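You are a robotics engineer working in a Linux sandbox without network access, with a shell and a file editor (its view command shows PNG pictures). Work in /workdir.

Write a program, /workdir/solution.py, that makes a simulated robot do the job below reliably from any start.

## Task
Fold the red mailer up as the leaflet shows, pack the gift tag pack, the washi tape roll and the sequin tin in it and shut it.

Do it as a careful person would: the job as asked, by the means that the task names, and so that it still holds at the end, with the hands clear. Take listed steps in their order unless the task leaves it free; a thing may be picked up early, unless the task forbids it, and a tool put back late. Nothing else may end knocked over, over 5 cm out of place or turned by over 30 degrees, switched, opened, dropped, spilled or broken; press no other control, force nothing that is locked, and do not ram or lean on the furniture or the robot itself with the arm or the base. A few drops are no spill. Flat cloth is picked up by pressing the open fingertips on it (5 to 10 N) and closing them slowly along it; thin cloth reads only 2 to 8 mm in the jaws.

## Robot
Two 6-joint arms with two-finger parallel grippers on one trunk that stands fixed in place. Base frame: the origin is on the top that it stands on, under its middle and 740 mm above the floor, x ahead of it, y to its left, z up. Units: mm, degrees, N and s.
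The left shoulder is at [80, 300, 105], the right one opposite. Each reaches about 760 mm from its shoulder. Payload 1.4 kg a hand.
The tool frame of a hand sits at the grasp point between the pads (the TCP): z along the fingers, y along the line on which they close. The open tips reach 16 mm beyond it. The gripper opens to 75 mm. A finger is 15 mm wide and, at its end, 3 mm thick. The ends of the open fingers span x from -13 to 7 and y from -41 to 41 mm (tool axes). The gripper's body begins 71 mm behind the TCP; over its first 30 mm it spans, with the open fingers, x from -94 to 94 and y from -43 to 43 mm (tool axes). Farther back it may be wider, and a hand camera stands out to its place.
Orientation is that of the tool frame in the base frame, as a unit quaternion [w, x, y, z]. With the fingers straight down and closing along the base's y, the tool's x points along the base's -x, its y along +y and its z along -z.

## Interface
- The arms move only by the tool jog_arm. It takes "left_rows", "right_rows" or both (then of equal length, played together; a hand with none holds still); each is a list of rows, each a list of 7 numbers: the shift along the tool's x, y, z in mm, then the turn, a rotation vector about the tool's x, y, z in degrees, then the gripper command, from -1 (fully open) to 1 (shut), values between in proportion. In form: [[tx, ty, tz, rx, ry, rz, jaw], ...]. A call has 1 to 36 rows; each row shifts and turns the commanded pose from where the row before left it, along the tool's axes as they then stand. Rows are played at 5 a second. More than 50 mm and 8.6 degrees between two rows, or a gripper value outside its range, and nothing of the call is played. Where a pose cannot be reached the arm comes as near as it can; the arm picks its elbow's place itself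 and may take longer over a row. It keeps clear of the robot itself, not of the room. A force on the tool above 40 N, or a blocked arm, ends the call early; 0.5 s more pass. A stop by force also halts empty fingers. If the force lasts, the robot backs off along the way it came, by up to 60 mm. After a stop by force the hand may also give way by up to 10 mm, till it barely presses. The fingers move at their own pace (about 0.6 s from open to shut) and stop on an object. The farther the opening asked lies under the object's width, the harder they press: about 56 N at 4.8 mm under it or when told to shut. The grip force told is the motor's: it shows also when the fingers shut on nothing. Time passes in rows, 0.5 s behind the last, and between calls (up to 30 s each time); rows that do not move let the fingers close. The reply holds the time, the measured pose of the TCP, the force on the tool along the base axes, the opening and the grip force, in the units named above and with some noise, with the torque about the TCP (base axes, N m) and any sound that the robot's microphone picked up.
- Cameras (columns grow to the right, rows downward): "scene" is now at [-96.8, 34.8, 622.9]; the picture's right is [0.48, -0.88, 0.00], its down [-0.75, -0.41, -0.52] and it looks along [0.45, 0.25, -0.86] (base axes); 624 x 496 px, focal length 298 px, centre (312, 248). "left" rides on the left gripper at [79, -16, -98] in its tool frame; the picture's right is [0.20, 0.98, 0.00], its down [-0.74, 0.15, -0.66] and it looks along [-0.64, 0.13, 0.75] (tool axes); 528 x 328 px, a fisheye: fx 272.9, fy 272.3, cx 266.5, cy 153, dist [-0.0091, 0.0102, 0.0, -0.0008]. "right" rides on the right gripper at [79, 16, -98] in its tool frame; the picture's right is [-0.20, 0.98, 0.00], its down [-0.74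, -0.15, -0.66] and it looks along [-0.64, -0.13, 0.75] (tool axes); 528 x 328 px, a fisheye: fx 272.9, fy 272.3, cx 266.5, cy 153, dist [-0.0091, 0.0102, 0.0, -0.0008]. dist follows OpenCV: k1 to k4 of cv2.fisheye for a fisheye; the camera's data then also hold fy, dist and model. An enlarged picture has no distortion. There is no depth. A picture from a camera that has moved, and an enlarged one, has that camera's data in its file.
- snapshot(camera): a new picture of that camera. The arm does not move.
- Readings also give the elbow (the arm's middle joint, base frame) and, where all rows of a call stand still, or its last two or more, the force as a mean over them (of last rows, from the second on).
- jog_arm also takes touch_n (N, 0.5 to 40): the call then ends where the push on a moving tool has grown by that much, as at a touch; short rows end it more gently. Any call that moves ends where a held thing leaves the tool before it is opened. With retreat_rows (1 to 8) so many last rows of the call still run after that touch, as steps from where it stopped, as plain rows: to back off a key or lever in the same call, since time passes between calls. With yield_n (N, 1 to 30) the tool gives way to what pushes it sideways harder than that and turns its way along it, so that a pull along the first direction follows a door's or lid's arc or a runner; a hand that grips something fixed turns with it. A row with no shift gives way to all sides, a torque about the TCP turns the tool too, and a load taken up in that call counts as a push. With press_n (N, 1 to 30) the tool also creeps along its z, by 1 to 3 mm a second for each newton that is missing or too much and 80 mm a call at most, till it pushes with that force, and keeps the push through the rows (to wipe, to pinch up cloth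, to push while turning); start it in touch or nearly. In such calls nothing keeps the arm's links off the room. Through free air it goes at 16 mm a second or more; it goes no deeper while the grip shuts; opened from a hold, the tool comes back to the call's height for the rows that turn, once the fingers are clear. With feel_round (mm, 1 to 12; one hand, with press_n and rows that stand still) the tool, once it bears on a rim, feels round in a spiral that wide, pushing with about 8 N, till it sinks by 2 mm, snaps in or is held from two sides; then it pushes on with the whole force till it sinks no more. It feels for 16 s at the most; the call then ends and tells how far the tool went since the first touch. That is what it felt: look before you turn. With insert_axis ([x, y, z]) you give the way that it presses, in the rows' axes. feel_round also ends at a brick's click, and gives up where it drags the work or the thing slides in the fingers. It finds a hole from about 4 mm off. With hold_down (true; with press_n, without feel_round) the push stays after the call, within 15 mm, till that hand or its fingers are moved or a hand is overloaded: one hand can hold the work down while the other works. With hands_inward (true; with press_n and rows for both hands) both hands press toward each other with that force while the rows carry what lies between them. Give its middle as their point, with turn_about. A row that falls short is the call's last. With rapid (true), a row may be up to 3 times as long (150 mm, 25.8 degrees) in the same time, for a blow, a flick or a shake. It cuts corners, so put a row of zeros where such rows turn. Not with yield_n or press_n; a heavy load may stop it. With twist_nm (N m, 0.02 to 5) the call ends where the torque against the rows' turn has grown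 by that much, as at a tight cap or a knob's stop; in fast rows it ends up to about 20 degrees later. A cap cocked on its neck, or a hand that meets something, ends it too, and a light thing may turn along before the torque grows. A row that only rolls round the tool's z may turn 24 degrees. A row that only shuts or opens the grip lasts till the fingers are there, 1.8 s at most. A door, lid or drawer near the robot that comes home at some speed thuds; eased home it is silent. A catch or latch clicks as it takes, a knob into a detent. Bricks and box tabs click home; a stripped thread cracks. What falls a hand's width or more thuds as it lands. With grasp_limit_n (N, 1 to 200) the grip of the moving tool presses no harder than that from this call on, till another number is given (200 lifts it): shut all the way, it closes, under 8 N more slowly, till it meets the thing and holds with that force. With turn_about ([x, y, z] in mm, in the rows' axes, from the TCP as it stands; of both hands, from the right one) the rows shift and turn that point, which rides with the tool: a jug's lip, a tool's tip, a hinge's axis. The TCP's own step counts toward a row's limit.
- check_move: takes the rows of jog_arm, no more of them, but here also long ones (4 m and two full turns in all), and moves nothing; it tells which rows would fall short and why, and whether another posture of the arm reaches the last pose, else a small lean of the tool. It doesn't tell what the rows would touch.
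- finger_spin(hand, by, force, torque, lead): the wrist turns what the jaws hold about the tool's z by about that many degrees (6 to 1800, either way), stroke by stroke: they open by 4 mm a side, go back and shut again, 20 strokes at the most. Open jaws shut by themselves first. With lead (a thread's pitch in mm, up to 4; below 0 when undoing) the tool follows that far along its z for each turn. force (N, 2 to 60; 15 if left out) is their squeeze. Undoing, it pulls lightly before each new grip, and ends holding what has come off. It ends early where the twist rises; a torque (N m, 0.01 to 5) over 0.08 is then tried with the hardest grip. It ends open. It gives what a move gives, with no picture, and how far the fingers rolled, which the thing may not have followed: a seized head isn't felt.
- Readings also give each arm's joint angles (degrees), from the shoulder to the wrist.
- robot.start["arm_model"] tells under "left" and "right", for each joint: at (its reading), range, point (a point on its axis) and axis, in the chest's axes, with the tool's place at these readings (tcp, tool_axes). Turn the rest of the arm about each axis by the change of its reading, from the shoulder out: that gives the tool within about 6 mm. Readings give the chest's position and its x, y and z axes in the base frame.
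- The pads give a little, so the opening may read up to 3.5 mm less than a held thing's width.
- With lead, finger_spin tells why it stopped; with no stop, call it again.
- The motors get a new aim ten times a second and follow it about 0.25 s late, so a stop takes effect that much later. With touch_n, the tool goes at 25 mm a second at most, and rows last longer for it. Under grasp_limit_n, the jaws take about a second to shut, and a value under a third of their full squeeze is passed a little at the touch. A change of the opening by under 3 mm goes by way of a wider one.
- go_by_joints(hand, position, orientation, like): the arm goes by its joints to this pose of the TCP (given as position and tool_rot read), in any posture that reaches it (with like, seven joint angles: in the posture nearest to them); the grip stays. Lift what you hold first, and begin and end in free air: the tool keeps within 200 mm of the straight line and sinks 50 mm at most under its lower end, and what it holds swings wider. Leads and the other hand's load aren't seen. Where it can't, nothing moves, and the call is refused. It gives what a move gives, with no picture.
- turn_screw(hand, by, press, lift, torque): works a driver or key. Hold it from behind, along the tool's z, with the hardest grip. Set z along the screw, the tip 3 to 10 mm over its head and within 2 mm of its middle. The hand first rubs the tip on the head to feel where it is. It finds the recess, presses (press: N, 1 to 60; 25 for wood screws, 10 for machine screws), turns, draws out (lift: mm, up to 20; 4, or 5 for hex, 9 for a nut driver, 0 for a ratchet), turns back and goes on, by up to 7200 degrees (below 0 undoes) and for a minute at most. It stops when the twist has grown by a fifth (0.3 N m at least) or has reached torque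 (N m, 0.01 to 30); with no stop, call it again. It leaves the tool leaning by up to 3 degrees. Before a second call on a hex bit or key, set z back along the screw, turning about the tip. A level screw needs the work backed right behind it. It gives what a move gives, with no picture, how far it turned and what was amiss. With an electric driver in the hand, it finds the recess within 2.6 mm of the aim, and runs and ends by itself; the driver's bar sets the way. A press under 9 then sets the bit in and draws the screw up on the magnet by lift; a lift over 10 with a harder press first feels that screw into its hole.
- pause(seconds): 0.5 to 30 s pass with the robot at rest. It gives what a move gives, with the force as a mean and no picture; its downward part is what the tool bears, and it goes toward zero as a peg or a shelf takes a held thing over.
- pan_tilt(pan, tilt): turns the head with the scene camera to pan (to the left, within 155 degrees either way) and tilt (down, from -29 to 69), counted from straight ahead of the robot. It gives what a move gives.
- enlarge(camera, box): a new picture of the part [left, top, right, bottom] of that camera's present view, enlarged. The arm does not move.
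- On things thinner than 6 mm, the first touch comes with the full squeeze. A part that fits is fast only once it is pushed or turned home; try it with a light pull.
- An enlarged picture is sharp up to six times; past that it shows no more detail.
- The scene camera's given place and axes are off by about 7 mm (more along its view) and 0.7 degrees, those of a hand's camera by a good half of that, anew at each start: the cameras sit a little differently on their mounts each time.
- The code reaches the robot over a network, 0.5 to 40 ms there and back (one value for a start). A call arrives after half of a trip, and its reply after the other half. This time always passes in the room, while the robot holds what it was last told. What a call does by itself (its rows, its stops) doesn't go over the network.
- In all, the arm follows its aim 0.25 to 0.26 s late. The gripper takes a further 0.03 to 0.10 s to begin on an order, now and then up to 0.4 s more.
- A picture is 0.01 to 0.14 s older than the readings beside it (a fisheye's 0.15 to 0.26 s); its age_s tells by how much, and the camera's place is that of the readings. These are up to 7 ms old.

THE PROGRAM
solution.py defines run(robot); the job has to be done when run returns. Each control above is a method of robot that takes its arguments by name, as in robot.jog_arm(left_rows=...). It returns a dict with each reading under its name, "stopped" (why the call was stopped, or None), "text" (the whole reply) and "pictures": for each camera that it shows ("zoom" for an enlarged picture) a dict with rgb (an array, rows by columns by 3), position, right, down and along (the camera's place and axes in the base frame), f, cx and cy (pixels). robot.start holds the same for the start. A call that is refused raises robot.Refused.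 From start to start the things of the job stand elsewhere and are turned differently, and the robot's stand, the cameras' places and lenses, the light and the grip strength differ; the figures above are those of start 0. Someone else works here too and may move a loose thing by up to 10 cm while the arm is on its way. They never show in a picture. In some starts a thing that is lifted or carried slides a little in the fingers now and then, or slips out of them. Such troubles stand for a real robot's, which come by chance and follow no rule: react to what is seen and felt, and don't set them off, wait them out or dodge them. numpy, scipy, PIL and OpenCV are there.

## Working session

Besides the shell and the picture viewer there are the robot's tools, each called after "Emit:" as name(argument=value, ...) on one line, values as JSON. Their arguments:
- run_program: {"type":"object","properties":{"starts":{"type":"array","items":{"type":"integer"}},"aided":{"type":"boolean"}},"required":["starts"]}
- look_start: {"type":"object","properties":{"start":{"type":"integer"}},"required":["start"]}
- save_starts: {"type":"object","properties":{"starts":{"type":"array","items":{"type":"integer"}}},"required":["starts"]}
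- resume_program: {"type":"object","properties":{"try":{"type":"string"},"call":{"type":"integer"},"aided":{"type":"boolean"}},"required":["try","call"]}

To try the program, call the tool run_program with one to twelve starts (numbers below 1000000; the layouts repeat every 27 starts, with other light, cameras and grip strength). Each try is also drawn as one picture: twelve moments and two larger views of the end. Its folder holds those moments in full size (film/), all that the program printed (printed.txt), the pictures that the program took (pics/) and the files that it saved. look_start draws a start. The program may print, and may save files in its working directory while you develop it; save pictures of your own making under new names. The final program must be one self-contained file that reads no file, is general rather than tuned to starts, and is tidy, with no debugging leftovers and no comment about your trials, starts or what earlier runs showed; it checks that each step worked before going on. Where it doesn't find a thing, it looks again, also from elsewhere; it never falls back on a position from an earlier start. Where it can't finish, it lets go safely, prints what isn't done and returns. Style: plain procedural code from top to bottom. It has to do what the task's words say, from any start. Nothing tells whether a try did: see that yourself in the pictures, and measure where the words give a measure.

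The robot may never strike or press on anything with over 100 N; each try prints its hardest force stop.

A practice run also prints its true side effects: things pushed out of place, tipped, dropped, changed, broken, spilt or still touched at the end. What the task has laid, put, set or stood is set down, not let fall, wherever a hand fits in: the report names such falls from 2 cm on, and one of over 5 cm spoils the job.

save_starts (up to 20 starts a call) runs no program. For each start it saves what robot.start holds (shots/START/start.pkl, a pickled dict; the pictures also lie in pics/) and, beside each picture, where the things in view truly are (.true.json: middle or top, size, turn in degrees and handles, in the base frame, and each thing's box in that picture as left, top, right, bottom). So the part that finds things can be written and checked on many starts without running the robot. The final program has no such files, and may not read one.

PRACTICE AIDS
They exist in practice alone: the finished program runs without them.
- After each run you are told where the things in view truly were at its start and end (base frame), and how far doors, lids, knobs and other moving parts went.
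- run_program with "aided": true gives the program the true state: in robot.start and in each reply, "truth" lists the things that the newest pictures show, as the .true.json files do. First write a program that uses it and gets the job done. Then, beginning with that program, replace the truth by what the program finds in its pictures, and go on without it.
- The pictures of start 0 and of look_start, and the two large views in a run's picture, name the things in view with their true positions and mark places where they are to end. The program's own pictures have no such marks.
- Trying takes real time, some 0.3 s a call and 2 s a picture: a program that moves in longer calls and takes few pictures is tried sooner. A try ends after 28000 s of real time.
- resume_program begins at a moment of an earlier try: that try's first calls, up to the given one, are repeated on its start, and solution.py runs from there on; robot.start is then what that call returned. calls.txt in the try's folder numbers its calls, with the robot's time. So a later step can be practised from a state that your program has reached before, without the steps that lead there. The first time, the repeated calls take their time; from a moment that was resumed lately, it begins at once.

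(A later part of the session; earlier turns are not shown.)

```bash
cd /workdir; cat my/ops.py
```

```text
def jaw_for(gap):
    return 1 - gap / 37.5


def home(hand):
    p = np.array([290., SIDE[hand] * 300, 120])
    return pose_at(hand, p, leaning(hand, p, 15))


def axes(box):
    B = turn(UP, box['yaw'])
    return B[:, 0], B[:, 1]


def back_off(hand, by=70):
    P, R = S['cmd'][hand]
    move(hand, [(P - by * R[:, 2], R)])


def reach(hand, p, R, jaw, by=70, tip=TIP):
    swing(hand, *pose_at(hand, p - by * R[:, 2], R, tip=tip), jaw=jaw)


def pad_of(R, facing, gap):
    return TIP - np.sign(R[:, 1] @ facing) * np.array([0, gap / 2, 0])


def hold(hand, p, R, newtons, by=60, aside=0):
    reach(hand, p + 12 * UP, R, 1, by)
    press(hand, p, R, newtons, aside)
    st(hand, 'hold')


def slide(box, goal):
    p = inside(box, 0, 0, 3)
    hand = 'left' if p[1] > -60 else 'right'
    d = np.r_[goal - p[:2], 0]
    d *= min(1.7, 190 / np.linalg.norm(d))
    R = max((leaning(hand, p + d / 2, tilt) for tilt in (0, 8, 15)), key=lambda R: min(3, *(ik(hand, *pose_at(hand, q, R))[1] for q in (p + 50 * UP, p + d + 40 * UP))))
    reach(hand, p + 20 * UP, R, 1, 30)
    p = land(hand, p, R)
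    st(hand, 'touch')
    move(hand, [pose_at(hand, p + d * k, R, -4 * UP + 4 * unit(d)) for k in (0, 0.5, 1)], step=12)
    st(hand, 'slid')
    S['held', hand] = p, R
    unpress(hand, 50)


def land(hand, p, R, tip=TIP):
    p = p * [1, 1, 0]
    move(hand, [pose_at(hand, p + 14 * UP, R, None, tip)])
    settle(hand, tries=1)
    move(hand, [pose_at(hand, p - 6 * UP, R, None, tip)], step=5)
    return p + tip_of(hand, tip)[2] * UP


def arc(p, inward, radius, deg):
    a = np.radians(deg)
    along, across = inward * np.cos(a) - UP * np.sin(a), inward * np.sin(a) + UP * np.cos(a)
    return p + radius * (inward - along), along, across


def flip(hand, box, flap, x, deg):
    _, hinge, d, outline = PANELS[flap]
    edge = on({**box, flap: 0}, flap, x, d[1] * (outline @ d).max(), 0) * [1, 1, 0]
    inward = -turn(UP, box['yaw']) @ d
    tipped = lambda a, R: turn(cross(UP, inward), a) @ R
    anchor_at = edge + 74 * inward + 3 * UP

    def slack(R):
        return min(ik(hand, *pose_at(hand, anchor_at + h * UP, tipped(a, R), None, pad_of(R, -inward, 74)))[1] for a, h in [(-7, 30), (-7, 0), (deg / 2, 40), (deg, 0)])

    choices = [(turn(inward, aside) @ frame(-UP, s * cross(UP, inward)), abs(aside)) for aside in (0, 6, -6, 12, -12, 18, -18) for s in (1, -1)]
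    R = max(choices, key=lambda c: min(slack(c[0]), 4) - c[1] / 100 + slack(c[0]) / 1000)[0]
    say('flip slack', slack(R), R[:, 2])
    pusher, anchor = pad_of(R, inward, 74), pad_of(R, -inward, 74)
    swing(hand, *pose_at(hand, edge - 9 * inward + 35 * UP, tipped(-7, R), None, pusher), jaw=jaw_for(74))
    p = land(hand, edge - 9 * inward, tipped(-7, R), pusher)
    move(hand, [pose_at(hand, p + k * inward, tipped(-7, R), -3 * UP + 1.5 * inward, pusher) for k in (0, 18)], step=5)
    st(hand, 'abut', pusher); expect(0, 'abut')
    p = tip_of(hand, pusher) + 74 * inward + 3 * UP
    at = lambda a, n: pose_at(hand, p, tipped(a, R), 2 * inward - n * UP, anchor)
    move(hand, [at(-4, 6), at(-4, 16)], step=6)
    st(hand, 'anchored', anchor); st(hand, '', pusher)
    r = grip(hand, 1, 6, grasp_limit_n=12)
    gap = r[hand + '_width']
    p, anchor = p - (74 - gap) / 2 * inward, pad_of(R, -inward, gap)
    st(hand, 'squeezed', anchor); say(r[hand + '_finger_force'])
    try:
        for group in np.array_split(np.arange(0, deg + 1, 5), 3):
            if not 52 < S['last'][hand + '_width'] and not DRY: break
            move(hand, [at(a, 20) for a in group], step=8)
            st(hand, 'flip', anchor); expect(0, 'flip', **{flap: group[-1] + 4})
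        else:
            move(hand, [at(0.45 * deg, 20)], step=10)
    except Setback:
        pass
    R = S['cmd'][hand][1]
    move(hand, [pose_at(hand, tip_of(hand, anchor) + 2 * UP, R, None, anchor)] * 3, jaw=-1, grasp_limit_n=200)
    anchor = pad_of(R, -inward, 75)
    move(hand, [pose_at(hand, p + 14 * UP, R, None, anchor), pose_at(hand, p + 45 * UP, R, None, anchor)], step=12)
    st(hand, 'flipped', anchor); expect(0, 'flipped', **{flap: deg / 2})


def pinch_front(hand, box, x, R):
    angle = np.radians(box['front'])
    edge_y, edge_z = -61.5 - 64 * np.cos(angle), 1.5 + 64 * np.sin(angle)
    depth = min(26, edge_z - 7)
    p = inside(box, x, max(edge_y + 27, -88), edge_z - depth)
    reach(hand, p, R, -1, depth + 25)
    move(hand, [pose_at(hand, p + 12 * UP, R)])
    settle(hand, tries=1)
    move(hand, [pose_at(hand, p, R)], step=10)
    st(hand, 'astride'); expect(0, 'astride')
    grip(hand, 1, 5, grasp_limit_n=16)
    st(hand, 'closing')
    move(hand, [pose_at(hand, inside(box, x, -68, 66 - depth), R)], step=5)
    grip(hand, 1, 3, grasp_limit_n=200)
    st(hand, 'gripped'); expect(0, 'gripped', front=88)


def carry(hand, box, goal):
    ex, ey = axes(box)
    C0, C1 = inside(box, 0, 0, 0), inside(goal, 0, -10, 0)
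    spin = (goal['yaw'] - box['yaw'] + 180) % 360 - 180

    def route(P, R):
        turns = [(t, turn(UP, t * spin)) for t in np.linspace(0, 1, 11)]
        return [(C0 + t * (C1 - C0) + Q @ (P - C0), Q @ R) for t, Q in turns]

    p = inside(box, 0, -80, 50)
    choices = [(turn(ey, aside) @ frame(-UP, s * ex), abs(aside)) for aside in (0, 10, -10, 20, -20) for s in (1, -1)]
    slack = lambda R: min(ik(hand, *pose)[1] for pose in route(*pose_at(hand, p, R)))
    R = max(choices, key=lambda c: min(slack(c[0]), 6) - c[1] / 100 + slack(c[0]) / 1000)[0]
    pinch_front(hand, box, 24 * np.sign(ex @ (BASE[hand] - C0)), R)
    p = tip_of(hand)
    p = p + (-64 - (p - C0) @ ey) * ey + 4 * UP
    move(hand, route(*pose_at(hand, p, R)), step=20)
    settle(hand, tries=1)
    shift(hand, -4 * UP)
    st(hand, 'carried'); expect(0, 'carried', **goal)
    P, R = S['cmd'][hand]
    move(hand, [(P - 18 * turn(UP, spin) @ ey, R)] * 3, jaw=-1)
    back_off(hand, 40)
    st(hand, 'left'); expect(0, 'left', front=44)


def hold_wall(box, hand, goal):
    ex, ey = axes(box)
    m = -SIDE[hand]
    y = -61.5 - 32 * np.cos(np.radians(box['front']))
    p = on(box, 'floor', 35 * m, y, 22)
    R = tool(hand, p, lean(-m * ex, 32), ey)
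    reach(hand, p, R, -1, 70)
    move(hand, [pose_at(hand, p, R)], step=15)
    settle(hand, tries=1)
    st(hand, 'astride'); expect(0, 'astride')
    R = turn(ex, 7) @ R
    move(hand, [pose_at(hand, p + (-64 - y) * 0.6 * ey + 4 * UP, R)] * 2, jaw=0)
    grip(hand, 1, 3, grasp_limit_n=16)
    grip(hand, 1, 2, grasp_limit_n=200)
    z = tip_of(hand)[2]
    p, R = on(goal, 'floor', 35 * m, -64.5, z), turn(UP, goal['yaw'] - box['yaw']) @ R
    move(hand, [pose_at(hand, p + 6 * UP, R)], step=15)
    settle(hand, tries=1)
    move(hand, [pose_at(hand, p, R), pose_at(hand, p, R, -14 * UP)], step=10)
    S['held', hand] = p, R
    st(hand, 'held'); expect(0, 'held', front=83, **goal)


def fold_ear(box, hand, wall):
    ex, ey = axes(box)
    m, d = -SIDE[hand], PANELS[wall][2][1]
    ear = (wall + ' ear', m)
    spot = lambda a, r, off=0: on({**box, ear: a}, ear, m * (95 + r), d * 88, -off)
    R = frame(lean(-m * ex, 56), -ey) if d > 0 else tool(hand, spot(0, 40), lean(-m * ex, 54), ey)
    swung = lambda a: turn(UP, -m * (d > 0) * np.clip((a - 30) / 2.2, 0, 42)) @ R
    start = box.get(ear, 0)
    reach(hand, spot(start, 46, 16), R, 1, 60)
    move(hand, [pose_at(hand, spot(start, 46, 16), R)])
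    settle(hand, tries=1)
    st(hand, 'by'); expect(0, 'by')
    for group in [(20, 45), (70, 95), (120, 148)]:
        move(hand, [pose_at(hand, spot(a, 42), swung(a), 3 * unit(spot(a, 42, -1) - spot(a, 42))) for a in group], step=8)
        st(hand, 'ear'); expect(0, 'ear', **{wall[0] + 'e_' + 'pm'[m < 0]: group[-1]})
    note(S['robot'].pause(seconds=5)); st(hand, '5s')
    move(hand, [pose_at(hand, spot(a, r), swung(a)) for a, r in [(130, 46), (95, 50), (60, 60)]], step=15)
    back_off(hand, 50)
    st(hand, 'free'); expect(0, 'free', **{wall[0] + 'e_' + 'pm'[m < 0]: 88})


def square_back(box, hand):
    ex, ey = axes(box)
    m = -SIDE[hand]
    R = frame(lean(-m * ex, 60), -ey)
    at = lambda x, y, z, F=None: pose_at(hand, on(box, 'floor', m * x, y, z), R, F)
    swing(hand, *at(135, 105, 55), jaw=1)
    move(hand, [at(80, 105, 36)], step=15)
    st(hand, 'behind'); expect(0, 'behind')
    move(hand, [at(80, 68, 40, -2 * ey), at(80, 66, 40, -5 * ey)], step=8)
    note(S['robot'].pause(seconds=5)); st(hand, 'square'); expect(0, 'square', back=90)
    move(hand, [at(80, 66, 40), at(85, 88, 40), at(150, 88, 50)], step=8)
    st(hand, 'free'); expect(0, 'free', back=85)


def roll_side(box, worker):
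    holder, m = OTHER[worker], -SIDE[worker]
    ex, ey = axes(box)
    held, square = S['held', holder]
    leant = lambda a, b=0: turn(ex, b) @ frame(lean(-m * ex, a), -ey)
    pivot, Q = on(box, 'floor', -98 * m, 0, 0), turn(ey, -9 * m)
    reach(worker, on(box, 'floor', 250 * m, 0, 14), leant(56), 1, 30)
    move(holder, [pose_at(holder, held, square), pose_at(holder, pivot + Q @ (held - pivot) + 3 * UP, Q @ square)], step=8)
    move(worker, [pose_at(worker, on(box, 'floor', 250 * m, 0, 14), leant(56))])
    settle(worker, tries=1)
    st(worker, 'tilted')
    move(worker, [pose_at(worker, on(box, 'floor', 208 * m, 0, 14), leant(56))], step=10)
    st(worker, 'under'); expect(0, 'under', outer_p=15)
    held, square = held + 3 * ey, turn(ex, -8) @ square
    move(holder, [pose_at(holder, held, square), pose_at(holder, held, square, -14 * UP)], step=8)
    S['held', holder] = held, square
    st(worker, 'flat'); expect(0, 'flat', front=90)

    def at(o, t, i, tilt, front, n, tip=TIP, r=208):
        shape = {**box, ('outer', m): o, ('top', m): t, ('inner', m): i}
        return pose_at(worker, on(shape, ('inner', m), r * m, -5, 0), leant(tilt, front), n * fold(shape)['inner', m][0][:, 2], tip)

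    for shapes in [[(20, 3, 5, 56, 0, 1), (40, 5, 10, 52, 0, 1)], [(62, 8, 12, 45, 5, 2), (82, 12, 18, 35, 12, 2)], [(85, 25, 30, 20, 20, 3), (85, 40, 45, 5, 25, 4)]]:
        move(worker, [at(*s) for s in shapes], step=8)
        o, t, i = shapes[-1][:3]
        st(worker, 'roll'); expect(0, 'roll', outer_p=o, top_p=t, inner_p=i)
    pad = lambda gap: pad_of(leant(0, 25), m * ex, gap)
    for gap in (20, 40, 58):
        move(worker, [at(85, 40, 45, 0, 25, 4, pad(gap))] * 2, jaw=jaw_for(gap))
    st(worker, 'open', pad(58)); expect(0, 'open')
    for z, gap in [(55, 58), (40, 50), (30, 40), (24, 32)]:
        move(worker, [pose_at(worker, on(box, 'floor', 104 * m, -5, z), leant(0, 25), -3 * UP, pad(-gap))], step=5, jaw=jaw_for(gap))
        st(worker, 'comb', pad(gap)); expect(0, 'comb')
    locked = lock_side(box, worker, leant(0, 25))
    expect(0, 'pinch', outer_p=90, top_p=90, inner_p=90)
    grip(worker, jaw_for(36), grasp_limit_n=200); back_off(worker, 90)
    st(worker, 'done')
    return locked


def lock_side(box, hand, R):
    at = lambda z: pose_at(hand, inside(box, -94 * SIDE[hand], -5, z), R)
    clicks = S['clicks']
    for newtons in (6, 3, 12, 2, 8):
        move(hand, [at(24)], step=6)
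        for _ in range(7):
            squeezed = grip(hand, 1, 3, grasp_limit_n=200)[hand + '_width']; st(hand, 'squeeze')
            grip(hand, 1, 3, grasp_limit_n=5 if squeezed > 11.5 else newtons)
            if squeezed <= 11.5:
                break
        move(hand, [at(0)], step=3); st(hand, 'drag')
        if DRY or S['clicks'] > clicks:
            return True
        grip(hand, jaw_for(14)); st(hand, 'eased')
        if S['clicks'] > clicks:
            return True
        move(hand, [at(36)], step=8)
    return False


def let_go(hand):
    p, R = S.pop(('held', hand))
    move(hand, [pose_at(hand, tip_of(hand), R)], step=15)
    grip(hand, jaw_for(40))
    leave(hand)


def leave(hand):
    p, R = tip_of(hand) * [1, 1, 0] + 105 * UP, S['cmd'][hand][1]
    move(hand, [pose_at(hand, p + [0, 40 * SIDE[hand], 0], R), pose_at(hand, p + [-20, 170 * SIDE[hand], 0], R)])
    swing(hand, *home(hand))


def raise_back(box, worker):
    holder, m = OTHER[worker], SIDE[worker]
    ex, ey = axes(box)
    h = on(box, 'floor', -10 * m, -15, 3)
    hold(holder, h, tool(holder, h, lean(ey, 43), ey), 18, 80, 4 * ey)
    expect(0, 'hold')
    box = look('holding')
    crease = on(box, 'floor', 15 * m, 61.5, 0)
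    spot = lambda r, a: crease + r * (ey * np.cos(np.radians(a)) + UP * np.sin(np.radians(a)))
    R = tool(worker, spot(260, 5), lean(-ey, 55), UP)
    leant = lambda tilt: frame(lean(-ey, tilt), R[:, 0])
    at = lambda p, tilt, F=None, tip=TIP: pose_at(worker, p, leant(tilt), F, tip)
    pad = pad_of(R, UP, 40)
    swing(worker, *at(spot(258, 0) + 40 * UP, 58, None, pad), jaw=jaw_for(40))
    level = np.clip(58 * np.sin(np.radians(box['tuck'])) - 5, 9, 18)
    move(worker, [at(spot(258, 0) + level * UP, 60, None, pad)])
    settle(worker, tries=1)
    st(worker, 'level', pad)
    move(worker, [at(spot(222, 0) + (level + 2) * UP, 62, None, pad)], step=8)
    st(worker, 'under', pad); expect(0, 'under', lid=8)
    tuck = lambda b, l, t: at(on({**box, 'back': b, 'lid': l, 'tuck': t}, 'tuck', 15 * m, 280), 90 - b - l - t)
    move(worker, [tuck(4, 8, 14)], step=12)
    grip(worker, 1, 3)
    st(worker, 'pinched'); expect(0, 'pinched', back=5, lid=15, tuck=6)
    for b, l, t in [(25, 12, 0), (50, 10, -5), (75, 8, -22)]:
        move(worker, [tuck(b - 14, l, t), tuck(b - 7, l, t), tuck(b, l, t)], step=20)
        st(worker, 'arc'); expect(0, 'arc', back=b, lid=l, tuck=t)
    move(worker, [tuck(b, 10, t) for b, t in ((60, -12), (48, -5), (35, 0))], step=20)
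    grip(worker, jaw_for(30), 2); back_off(worker, 45)
    st(worker, 'off'); expect(0, 'off', back=38, lid=8, tuck=0)
    flat = lambda r, a, tilt, aside: pose_at(worker, spot(r, a), turn(UP, m * aside) @ leant(tilt))
    move(worker, [flat(280, 20, 62, 5), flat(265, 12, 66, 10), flat(215, 13, 70, 15)], step=25, jaw=1)
    st(worker, 'low'); expect(0, 'low', back=25, lid=0)
    move(worker, [flat(205, 35, 78, 20), flat(195, 54, 80, 20)], step=20)
    st(worker, 'lifted'); expect(0, 'lifted', back=54)
    move(worker, [flat(140, 54, 80, 20)], step=15)
    st(worker, 'down'); expect(0, 'down', back=54)
    move(worker, [flat(90, 52, 76, 18), flat(54, 50, 70, 12)], step=15)
    st(worker, 'down'); expect(0, 'down', back=52)
    for a, t, n in [(70, 64, 5), (90, 60, 5), (115, 55, 6), (135, 48, 7), (147, 42, 9)]:
        move(worker, [at(spot(48, a), t, n * arc(crease, -ey, 1, a)[2])], step=8)
        st(worker, 'over'); expect(0, 'over', back=a, lid=5)
    note(S['robot'].pause(seconds=10)); st(worker, '10s')
    move(worker, [at(spot(r, a), t) for r, a, t in [(52, 115, 52), (55, 85, 58), (75, 55, 60), (140, 30, 55)]], step=15)
    st(worker, 'free'); expect(0, 'free', back=80)


def inside(box, x, y, z):
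    return on(box, 'floor', x, y, z)


def grasp_for(hand, p, yaw, tilt):
    out = unit((p - BASE[hand]) * [1, 1, 0])
    ways = [turn(UP, a) @ out for a in range(-90, 91, 15)] if yaw is None else [turn(UP, yaw + a)[:, 0] for a in (0, 180)]

    def merit(R):
        P = pose_at(hand, p, R)[0]
        camera = P + R @ [79, 0, -98] - BASE[hand]
        return min(ik(hand, P, R)[1], ik(hand, P - 85 * R[:, 2], R)[1], (np.hypot(*camera[:2]) - 100) / 2, 15) + 2 * R[:, 2] @ out

    return max((frame(lean(d, t), -d) for d in ways for t in (tilt, tilt - 10)), key=merit)


def pick(hand, name, tilt):
    p, yaw = item_at(name)
    for _ in range(3):
        R = grasp_for(hand, p, yaw, tilt)
        reach(hand, p, R, -1, 85)
        note(S['robot'].pause(seconds=0.5)); keep('hover', hand, snap(hand), name=name)
        before = p
        p, yaw = item_at(name)
        if np.linalg.norm(p - before) < 20:
            break
    move(hand, [pose_at(hand, p + 22 * UP, R)])
    settle(hand, tries=1)
    move(hand, [pose_at(hand, p - 4 * UP, R)], step=7)
    say('down', tip_of(hand), force(hand))
    move(hand, [pose_at(hand, np.r_[p[:2], tip_of(hand)[2] + 3], R)])
    r = grip(hand, 1, 5, grasp_limit_n=20)
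    say('gripped', tip_of(hand), r[hand + '_width'], r[hand + '_finger_force'])
    move(hand, [pose_at(hand, p + 32 * UP, R)], step=15)
    return S['last'][hand + '_width']


def placing(box, hand, x, y, z, tilt):
    ey = axes(box)[1]
    return pose_at(hand, inside(box, -SIDE[hand] * x, y, z), frame(lean(ey, tilt), -ey))


def place(box, hand, x, y, tilt, width):
    at = lambda x, y, z, more=0: placing(box, hand, x, y, z, tilt + more)
    over = min(y, 0) - 25
    swing(hand, *at(190, over, 42))
    expect(0, 'beside')
    move(hand, [at(175, over, 95), at(x, over, 95)])
    expect(0, 'above')
    move(hand, [at(x, y - 5, 75, 4)])
    settle(hand, tries=1)
    expect(0, 'above')
    move(hand, [at(x, y, 28)], step=15)
    settle(hand, tries=1); st(hand, 'low')
    move(hand, [at(x, y, 3)], step=6)
    st(hand, 'down')
    grip(hand, jaw_for(width + 10), grasp_limit_n=200)
    expect(0, 'open')
    move(hand, [at(x, y, 30), at(x, y - 3, 52)], step=10)


def nudge(box, hand, y, tilt):
    at = lambda x, z: placing(box, hand, x, y, z, tilt)
    move(hand, [at(-20, 50)], step=10, jaw=1)
    settle(hand, tries=1)
    move(hand, [at(-20, 15)], step=8)
    st(hand, 'before'); expect(0, 'before')
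    move(hand, [at(19, 15)], step=6)
    settle(hand, tries=1)
    st(hand, 'nudged'); expect(0, 'nudged')
    move(hand, [at(8, 16), at(8, 52)], step=10)


def withdraw(box, hand):
    P, R = S['cmd'][hand]
    ex, ey = axes(box)
    P = P + 25 * UP - 8 * ey
    out = P + 25 * UP - (20 + max(0, (P - inside(box, 0, 0, 0)) @ ey)) * ey
    move(hand, [(P, R), (out, R), (out - SIDE[hand] * 190 * ex, R)])


def hold_box(box, hand, goal):
    ex, ey = axes(box)
    m = -SIDE[hand]
    p = inside(box, 45 * m, -63, 42)
    R = tool(hand, p, lean(-m * ex, 32), ey)
    swing(hand, *pose_at(hand, inside(box, 220 * m, -85, 105), R), jaw=jaw_for(50))
    move(hand, [pose_at(hand, inside(box, 80 * m, -68, 100), R)])
    move(hand, [pose_at(hand, p, R)], step=15)
    settle(hand, tries=1)
    grip(hand, 1, grasp_limit_n=200)
    p, R = inside(goal, 45 * m, -63, 42), turn(UP, goal['yaw'] - box['yaw']) @ R
    move(hand, [pose_at(hand, p + 2 * UP, R)], step=15)
    settle(hand, tries=1)
    move(hand, [pose_at(hand, p, R, -8 * UP)] * 2, step=10)
    S['held', hand] = p, R
    st(hand, 'held'); expect(0, 'held', **goal)


def wing_spot(box, hand, angle, r, off=0):
    m = -SIDE[hand]
    return on({**box, ('wing', m): angle}, ('wing', m), m * (87 + r), 192, -off)


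def bend_wings(box):
    ex = axes(box)[0]
    now = {h: box.get(('wing', -SIDE[h]), 0) for h in BASE}

    def at(hand, angle, r=30):
        R = turn(UP, SIDE[hand] * angle) @ frame(lean(SIDE[hand] * ex, 55), -UP)
        return pose_at(hand, wing_spot(box, hand, angle, r, -1.5), R)

    play({h: joint_path(h, *at(h, now[h], 100)) for h in BASE}, dict.fromkeys(BASE, jaw_for(56)))
    both(lambda h: at(h, now[h]), step=20)
    settle_both()
    st('left', 'astride'); expect(0, 'astride')
    both(*[S['cmd'].get] * 4, jaw=1, grasp_limit_n=25)
    st('left', 'pinched'); st('right', '')
    for goal in (dict(left=132, right=40), dict(left=62, right=132), dict(left=62, right=62)):
        both(*[lambda h, t=t: at(h, now[h] + t * (goal[h] - now[h])) for t in np.linspace(0, 1, 11)[1:]], step=15)
        now = goal
        st('left', 'bent'); st('right', ''); expect(0, 'bent', wing_m=now['left'], wing_p=now['right'])
    both(*[S['cmd'].get] * 2, jaw=jaw_for(40), grasp_limit_n=200)
    both(lambda h: at(h, now[h], 85), lambda h: at(h, 20, 125))
    st('left', 'free'); expect(0, 'free')


def crease_wings(box):
    ex, ey = axes(box)
    R = {h: frame(lean(SIDE[h] * ex, 72), -UP) for h in BASE}
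    start = {h: box.get(('wing', -SIDE[h]), 0) for h in BASE}

    def at(hand, angle, r, gap, newtons=0, off=0):
        return pose_at(hand, wing_spot(box, hand, angle, r) - off * SIDE[hand] * ex, R[hand], newtons * SIDE[hand] * ex, pad_of(R[hand], ey, gap))

    tips = lambda tag, gap: [st(h, tag, pad_of(R[h], ey, gap)) for h in BASE]
    play({h: joint_path(h, *at(h, start[h], 38, 62, 0, 45)) for h in BASE}, dict.fromkeys(BASE, jaw_for(62)))
    both(lambda h: at(h, start[h], 38, 62, 0, 16), step=15)
    settle_both()
    tips('by', 62); expect(0, 'by')
    for angles in [(75, 90), (100, 112)]:
        both(*[lambda h, a=a: at(h, a, 38, 62, 3) for a in angles], step=6)
        tips('pushed', 62); expect(0, 'pushed', wing_m=angles[-1], wing_p=angles[-1])
    for angle, gap in [(130, 42), (146, 30), (162, 18)]:
        both(*[lambda h: at(h, angle, 41, gap, 3)] * 3, step=6, jaw=jaw_for(gap), grasp_limit_n=14)
        tips('over', gap); expect(0, 'over', wing_m=angle, wing_p=angle)
    note(S['robot'].pause(seconds=4)); tips('4s', gap)
    both(*[lambda h: at(h, 125, 41, 56)] * 2, step=7, jaw=jaw_for(56), grasp_limit_n=200)
    both(lambda h: at(h, 95, 41, 56), lambda h: at(h, 90, 41, 56, 0, 70), step=12)
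    tips('free', 56); expect(0, 'free', wing_m=92, wing_p=92)


def fold_tuck(box, hand):
    m = -SIDE[hand]
    ex, ey = axes(box)
    p = on(box, 'tuck', 55 * m, 278)
    R = frame(lean(-m * ex, 66), -UP)

    def at(lid, tuck, F=None):
        shape = {**box, 'lid': lid, 'tuck': tuck}
        return pose_at(hand, on(shape, 'tuck', 55 * m, 278), turn(ex, box['back'] + lid + tuck - 90) @ R, F)

    reach(hand, p, R, jaw_for(60), 60)
    move(hand, [pose_at(hand, p, R)], step=15)
    settle(hand, tries=1)
    grip(hand, 1)
    st(hand, 'pinched'); expect(0, 'pinched')
    for group in [[(-4, 15), (-8, 30), (-12, 50)], [(-16, 70), (-20, 90), (-22, 104)]]:
        move(hand, [at(*a) for a in group], step=10)
        st(hand, 'tuck'); expect(0, 'tuck', lid=group[-1][0], tuck=group[-1][1])
    note(S['robot'].pause(seconds=5)); st(hand, '5s')
    move(hand, [at(-12, 80), at(0, 52)], step=12)
    grip(hand, jaw_for(40)); back_off(hand, 60)
    st(hand, 'free'); expect(0, 'free', lid=0, tuck=50)


def pointing(way, azimuth, tilt, roll):
    d = turn(UP, azimuth) @ way
    return frame(lean(d, tilt), turn(lean(d, tilt), roll) @ -d)


def back_stop(box, hand):
    ex, ey = axes(box)
    m = -SIDE[hand]
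    R = frame(lean(turn(UP, 24 * m) @ (-m * ex), 62), -UP)
    at = lambda x, y, z, F=None: pose_at(hand, inside(box, m * x, y, z), R, F)
    swing(hand, *at(150, 125, 70), jaw=1)
    expect(0, 'beside')
    move(hand, [at(14, 84, 48)])
    settle(hand, tries=1)
    move(hand, [at(14, 60, 48, -2 * ey)], step=6)
    st(hand, 'behind'); expect(0, 'behind')


def shut(box, hand):
    s = SIDE[hand]
    ex, ey = axes(box)
    shape = lambda lid, tuck=0: {**box, 'lid': lid, 'tuck': tuck}
    level, steep = pointing(ey, -30 * s, 60, 60 * s), pointing(ey, -60 * s, 32, 20 * s)
    on_tuck = lambda lid, tuck, r, n, t=1, off=0: pose_at(hand, on(shape(lid, tuck), 'tuck', 10 * s, 245.7 + r, -off), blend(steep, level, t), n * fold(shape(lid, tuck))['tuck'][0][:, 2])
    on_lid = lambda lid, n, off=0: pose_at(hand, on(shape(lid), 'lid', 0, 222, -off), steep, -n * UP)
    L, T = box['lid'], box['tuck']
    P, R = on_tuck(L, T, 38, 0, 0, 3)
    swing(hand, P + 30 * UP, R, jaw=1)
    move(hand, [(P + 14 * UP, R)])
    settle(hand, tries=1)
    st(hand, 'over'); expect(0, 'over')
    for group in [[(L, T, 0), (L + 6, T + 10, 0), (15, 66, 0.1)], [(26, 66, 0.3), (37, 66, 0.5)], [(45, 74, 0.7), (48, 88, 0.9)]]:
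        move(hand, [on_tuck(lid, tuck, 38, 2, t) for lid, tuck, t in group], step=6)
        st(hand, 'lower'); expect(0, 'lower', lid=group[-1][0], tuck=group[-1][1])
    look('lowered')
    for group in [[(48, 100, 38), (50, 114, 38)], [(58, 114, 36), (65, 112, 32)], [(72, 108, 26)]]:
        move(hand, [on_tuck(lid, tuck, r, 5) for lid, tuck, r in group], step=5)
        st(hand, 'enter'); expect(0, 'enter', lid=group[-1][0], tuck=group[-1][1])
    look('entered')
    move(hand, [on_tuck(72, 104, 22, 0, 1, 14), on_tuck(72, 104, -22, 0, 0.6, 14)], step=10)
    st(hand, 'up'); expect(0, 'up')
    move(hand, [on_lid(70, 0, 22)], step=12)
    move(hand, [on_lid(80, 4), on_lid(91, 10)], step=5)
    st(hand, 'shut'); expect(0, 'shut', lid=90, tuck=90)
    note(S['robot'].pause(seconds=10)); st(hand, '10s')
    move(hand, [on_lid(90, 0), on_lid(90, 0, 50)], step=10)
    st(hand, 'off')
```

```bash
cd /workdir; cat my/main1.py; cat my/dbg.py
```

```text
ALL = STAGES = 'survey front_up back_up side1 side2 pack wings close'
BENCH = dict(x=275, y=0, yaw=270)


def go_home(*hands):
    play({h: joint_path(h, *home(h)) for h in hands or BASE})


def find_blank():
    score, box = locate_blank(snap('scene'))
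    box, quality = fit_edges([close_up(rim_points(box), 12)], box, dict(x=20, y=20, yaw=10), reaches=(16, 10, 6, 3))
    say('blank', show(box), '%.2f %.2f' % (score, quality), 'true', ts())
    return box


def calibrate(box):
    scene = close_up(rim_points(box), 12)
    pictures = {hand: [] for hand in BASE}
    for hand, m in SIDE.items():
        for x, y, z, azimuth, tilt, roll in VIEWPOINTS:
            swing(hand, *pose_at(hand, [x, m * y, z], pointing(np.array([1., 0, 0]), m * azimuth, tilt, m * roll)), jaw=-1)
            note(S['robot'].pause(seconds=0.5))
            pictures[hand].append(snap(hand)); keep('cal', hand, pictures[hand][-1])
        go_home(hand)
    keep('cal', 'scene', scene)
    box, S['error'] = solve_errors(box, scene, pictures)
    for hand in BASE:
        sync(hand)
    set_gauge(box); say(S['error'])
    return box


def look(tag):
    keep(tag, 'scene', close_up(rim_points(tb()), 25))
    mark(tag); say('LOOK', tag, ts())
    return tb()


def make_side(worker):
    holder = OTHER[worker]
    hold_wall(look('bench'), holder, BENCH)
    fold_ear(look('held'), worker, 'front')
    fold_ear(look('ear'), worker, 'back')
    square_back(look('ears'), worker)
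    if not roll_side(look('squared'), worker): raise Setback('lock')
    go_home(worker)
    let_go(holder)


def survey():
    head(15, 62)
    go_home()
    for k in range(4):
        box = find_blank(); goal = np.array([np.clip(box['x'] + 10, 215, 255), 10])
        if np.hypot(box['x'] - goal[0], box['y'] - goal[1]) < 40: break
        slide(box, goal); go_home()
    box = S['box'] = calibrate(box)
    S['W'] = 'right' if box['yaw'] <= 90 else 'left'; mark('calibrated')


def front_up():
    box = tb(); W = S['W']; m = SIDE[W]
    for k in range(3):
        flip(OTHER[W], box, 'front', -30 * m, 50)
        go_home(); box = look('flipped')
        if box['front'] > 17: break
    else: raise Setback('flip')
    carry(W, box, dict(x=270, y=95 * m, yaw=90 + 90 * m)); go_home(W)
    look('sideways')


def back_up():
    box = tb(); W = S['W'] = 'left' if 90 < box['yaw'] < 270 else 'right'; m = SIDE[W]
    for k in range(3):
        flip(OTHER[W], box, 'tuck', -25 * m, 40)
        go_home(); box = look('flipped')
        if box['tuck'] > 11: break
    else: raise Setback('flip')
    raise_back(box, OTHER[W])
    go_home(OTHER[W]); unpress(W, 15); back_off(W, 80); go_home(W)
    carry(W, look('back'), dict(x=285, y=55 * m, yaw=90 + 138 * m))
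    carry(W, look('turning'), dict(x=280, y=0, yaw=270)); leave(W); mark('benched')


def side1(): make_side('right'); mark('side1')
def side2(): make_side('left'); look('erected')


def pack():
    keep('items', 'scene', head(65, 58)); head(15, 62)
    for n, x, y, tilt in [('gift tag pack', 20, -4, 30), ('washi tape roll', -14, 25, 42), ('sequin tin', -30, -27, 18)]:
        w = pick('left', n, min(tilt, 32))
        box = look('picked')
        place(box, 'left', x, y, tilt, w + 2)
        if 'pack' in n: nudge(box, 'left', y, tilt)
        withdraw(box, 'left'); look('placed')
        say(n, turn(UP, -tb()['yaw']) @ (mine(KNOWN[n]['centre']) - inside(tb(), 0, 0, 0)), KNOWN[n].get('tilt'))
    go_home(); look('packed')


def item_at(n):
    k = KNOWN[n]
    return np.r_[mine(k['centre'])[:2], 9.], k['yaw'] if 'pack' in n else None


def wings():
    bend_wings(look('packed'))
    crease_wings(look('bent')); go_home()
    hold_box(look('creased'), 'right', dict(x=285, y=-15, yaw=270))
    fold_tuck(look('held'), 'left'); go_home('left'); let_go('right'); look('folded')


def close():
    back_stop(tb(), 'right')
    shut(look('backed'), 'left')
    go_home('left'); back_off('right', 150); go_home()
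    note(S['robot'].pause(seconds=10)); look('end')


def job():
    for stage in (STAGES if STATE else ALL).split(): globals()[stage]()


def run(robot):
    begin(robot)
    try:
        job()
    except Setback as e:
        print('SETBACK', e); look('setback')
    finally:
        dump()
import copy, pickle
np.set_printoptions(precision=1, suppress=True, linewidth=200)
STATE=None; DRY=False
KNOWN = {}; LOG = []; VIEWS = []; LINES = []
NAMES = {'front wall': 'front', 'back wall': 'back', 'lid': 'lid', 'tuck flap': 'tuck'}
for _s, _n in ((1, 'right '), (-1, 'left ')):
    for _a, _b in (('front ear', 'front ear'), ('back ear', 'back ear'), ('lid wing', 'wing'), ('outer wall', 'outer'), ('wall top', 'top'), ('inner wall', 'inner')):
        NAMES[_n + _a] = (_b, _s)
def learn(r):
    for t in r.get('truth') or []: KNOWN[t['name']] = t
def mine(p):
    a, b, d = S.get('gauge', (np.zeros(3), np.zeros(3), 0))
    return b + turn(UP, d) @ (np.array(p, float) - a)
def set_gauge(box):
    if 'red mailer' not in KNOWN: return
    m = KNOWN['red mailer']
    S['gauge'] = np.r_[m['centre'][:2], 0], np.array([box['x'], box['y'], 0]), ((box['yaw'] - m['yaw'] + 180) % 360 - 180) * 0.6
def tb():
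    if 'red mailer' not in KNOWN: return S['box']
    m = KNOWN['red mailer']; c = mine(m['centre'])
    box = dict(x=c[0], y=c[1], yaw=(m['yaw'] + S.get('gauge', [0] * 3)[2] + 30) % 360 - 30)
    for n, k in NAMES.items():
        if 'red mailer ' + n in KNOWN: box[k] = KNOWN['red mailer ' + n]['now'] * (1 if isinstance(k, str) else 1)
    return box
def short(k): return k[0].upper() if isinstance(k, str) else ''.join(w[0] for w in k[0].split()) + '+-'[k[1] < 0]
def show(b): return f"({b['x']:.0f},{b['y']:.0f},{b['yaw']:.0f}) " + ' '.join(f'{short(k)}{v:.0f}' for k, v in b.items() if k in PANELS and abs(v) > 2.5 and (isinstance(k, str) or k[0] == 'wing' or not 65 < b.get(('inner', k[1]), 0)))
def ts():
    m = KNOWN.get('red mailer')
    return show(tb()) + (f" tilt{m['tilt']:.0f}" if m and m['tilt'] > 1 else '')
def say(*a): LINES.append(' '.join(map(str, a)))
def state(): return copy.deepcopy({k: v for k, v in S.items() if k not in ('robot', 'last', 'scene', 'strict')})
def mark(tag):
    if LOG and tag: LOG[-1].setdefault('tags', []).append(tag); LOG[-1]['S'] = state(); LOG[-1]['known'] = dict(KNOWN)
def st(hand, tag='', tip=TIP):
    b = tb(); B = turn(UP, b['yaw'])
    i = lambda v: ','.join('%.0f' % a for a in v)
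    mark(tag)
    say(tag, hand[0], i(B.T @ (tip_of(hand, tip) - [b['x'], b['y'], 0])), 'F', i(B.T @ force(hand)), 'w%.0f' % S['last'][hand + '_width'], ts())
class Spy:
    def __init__(s, robot): s.robot = robot; s.start = robot.start; s.Refused = robot.Refused
    def __getattr__(s, name):
        def call(**k):
            r = getattr(s.robot, name)(**k); learn(r)
            if 'left_position' in r: LOG.append(dict(clock=r.get('clock', 0), known=dict(KNOWN), r={k: v for k, v in r.items() if k not in ('pictures', 'text', 'truth')}))
            if r.get('stopped') or [k for k in r if 'reach' in k]: say('STOP', r.get('stopped'), [r[k] for k in r if 'reach' in k])
            if r.get('heard'): say('HEARD', r['heard'])
            return r
        return call
def keep(tag, camera, view, **more):
    if not DRY: VIEWS.append(dict(tag=tag, camera=camera, picture={k: v for k, v in view.items() if k not in ('redness', 'hidden', 'vote', 'pose', 'q')}, last={k: v for k, v in S['last'].items() if k not in ('pictures', 'text', 'truth')},
                 error=dict(S['error']), truth=tb() if KNOWN else None, tilt=KNOWN.get('red mailer', {}).get('tilt'), items={n: (mine(k['centre']), k.get('yaw')) for n, k in KNOWN.items() if 'mailer' not in n}, **more))
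def dump():
    pickle.dump(LOG, open('log.pkl', 'wb')); pickle.dump(VIEWS, open('views.pkl', 'wb')); open('lines.txt', 'w').write('\n'.join(LINES) + '\n')
def expect(*a, **k): pass
_begin = begin
def begin(robot):
    global STATE
    if not DRY and robot.start['clock'] < 1: STATE = None
    _begin(Spy(robot))
    if STATE: S.update(STATE[0]); KNOWN.update(STATE[1])
    learn(robot.start)
    if STATE: S['scene'] = snap('scene')
```

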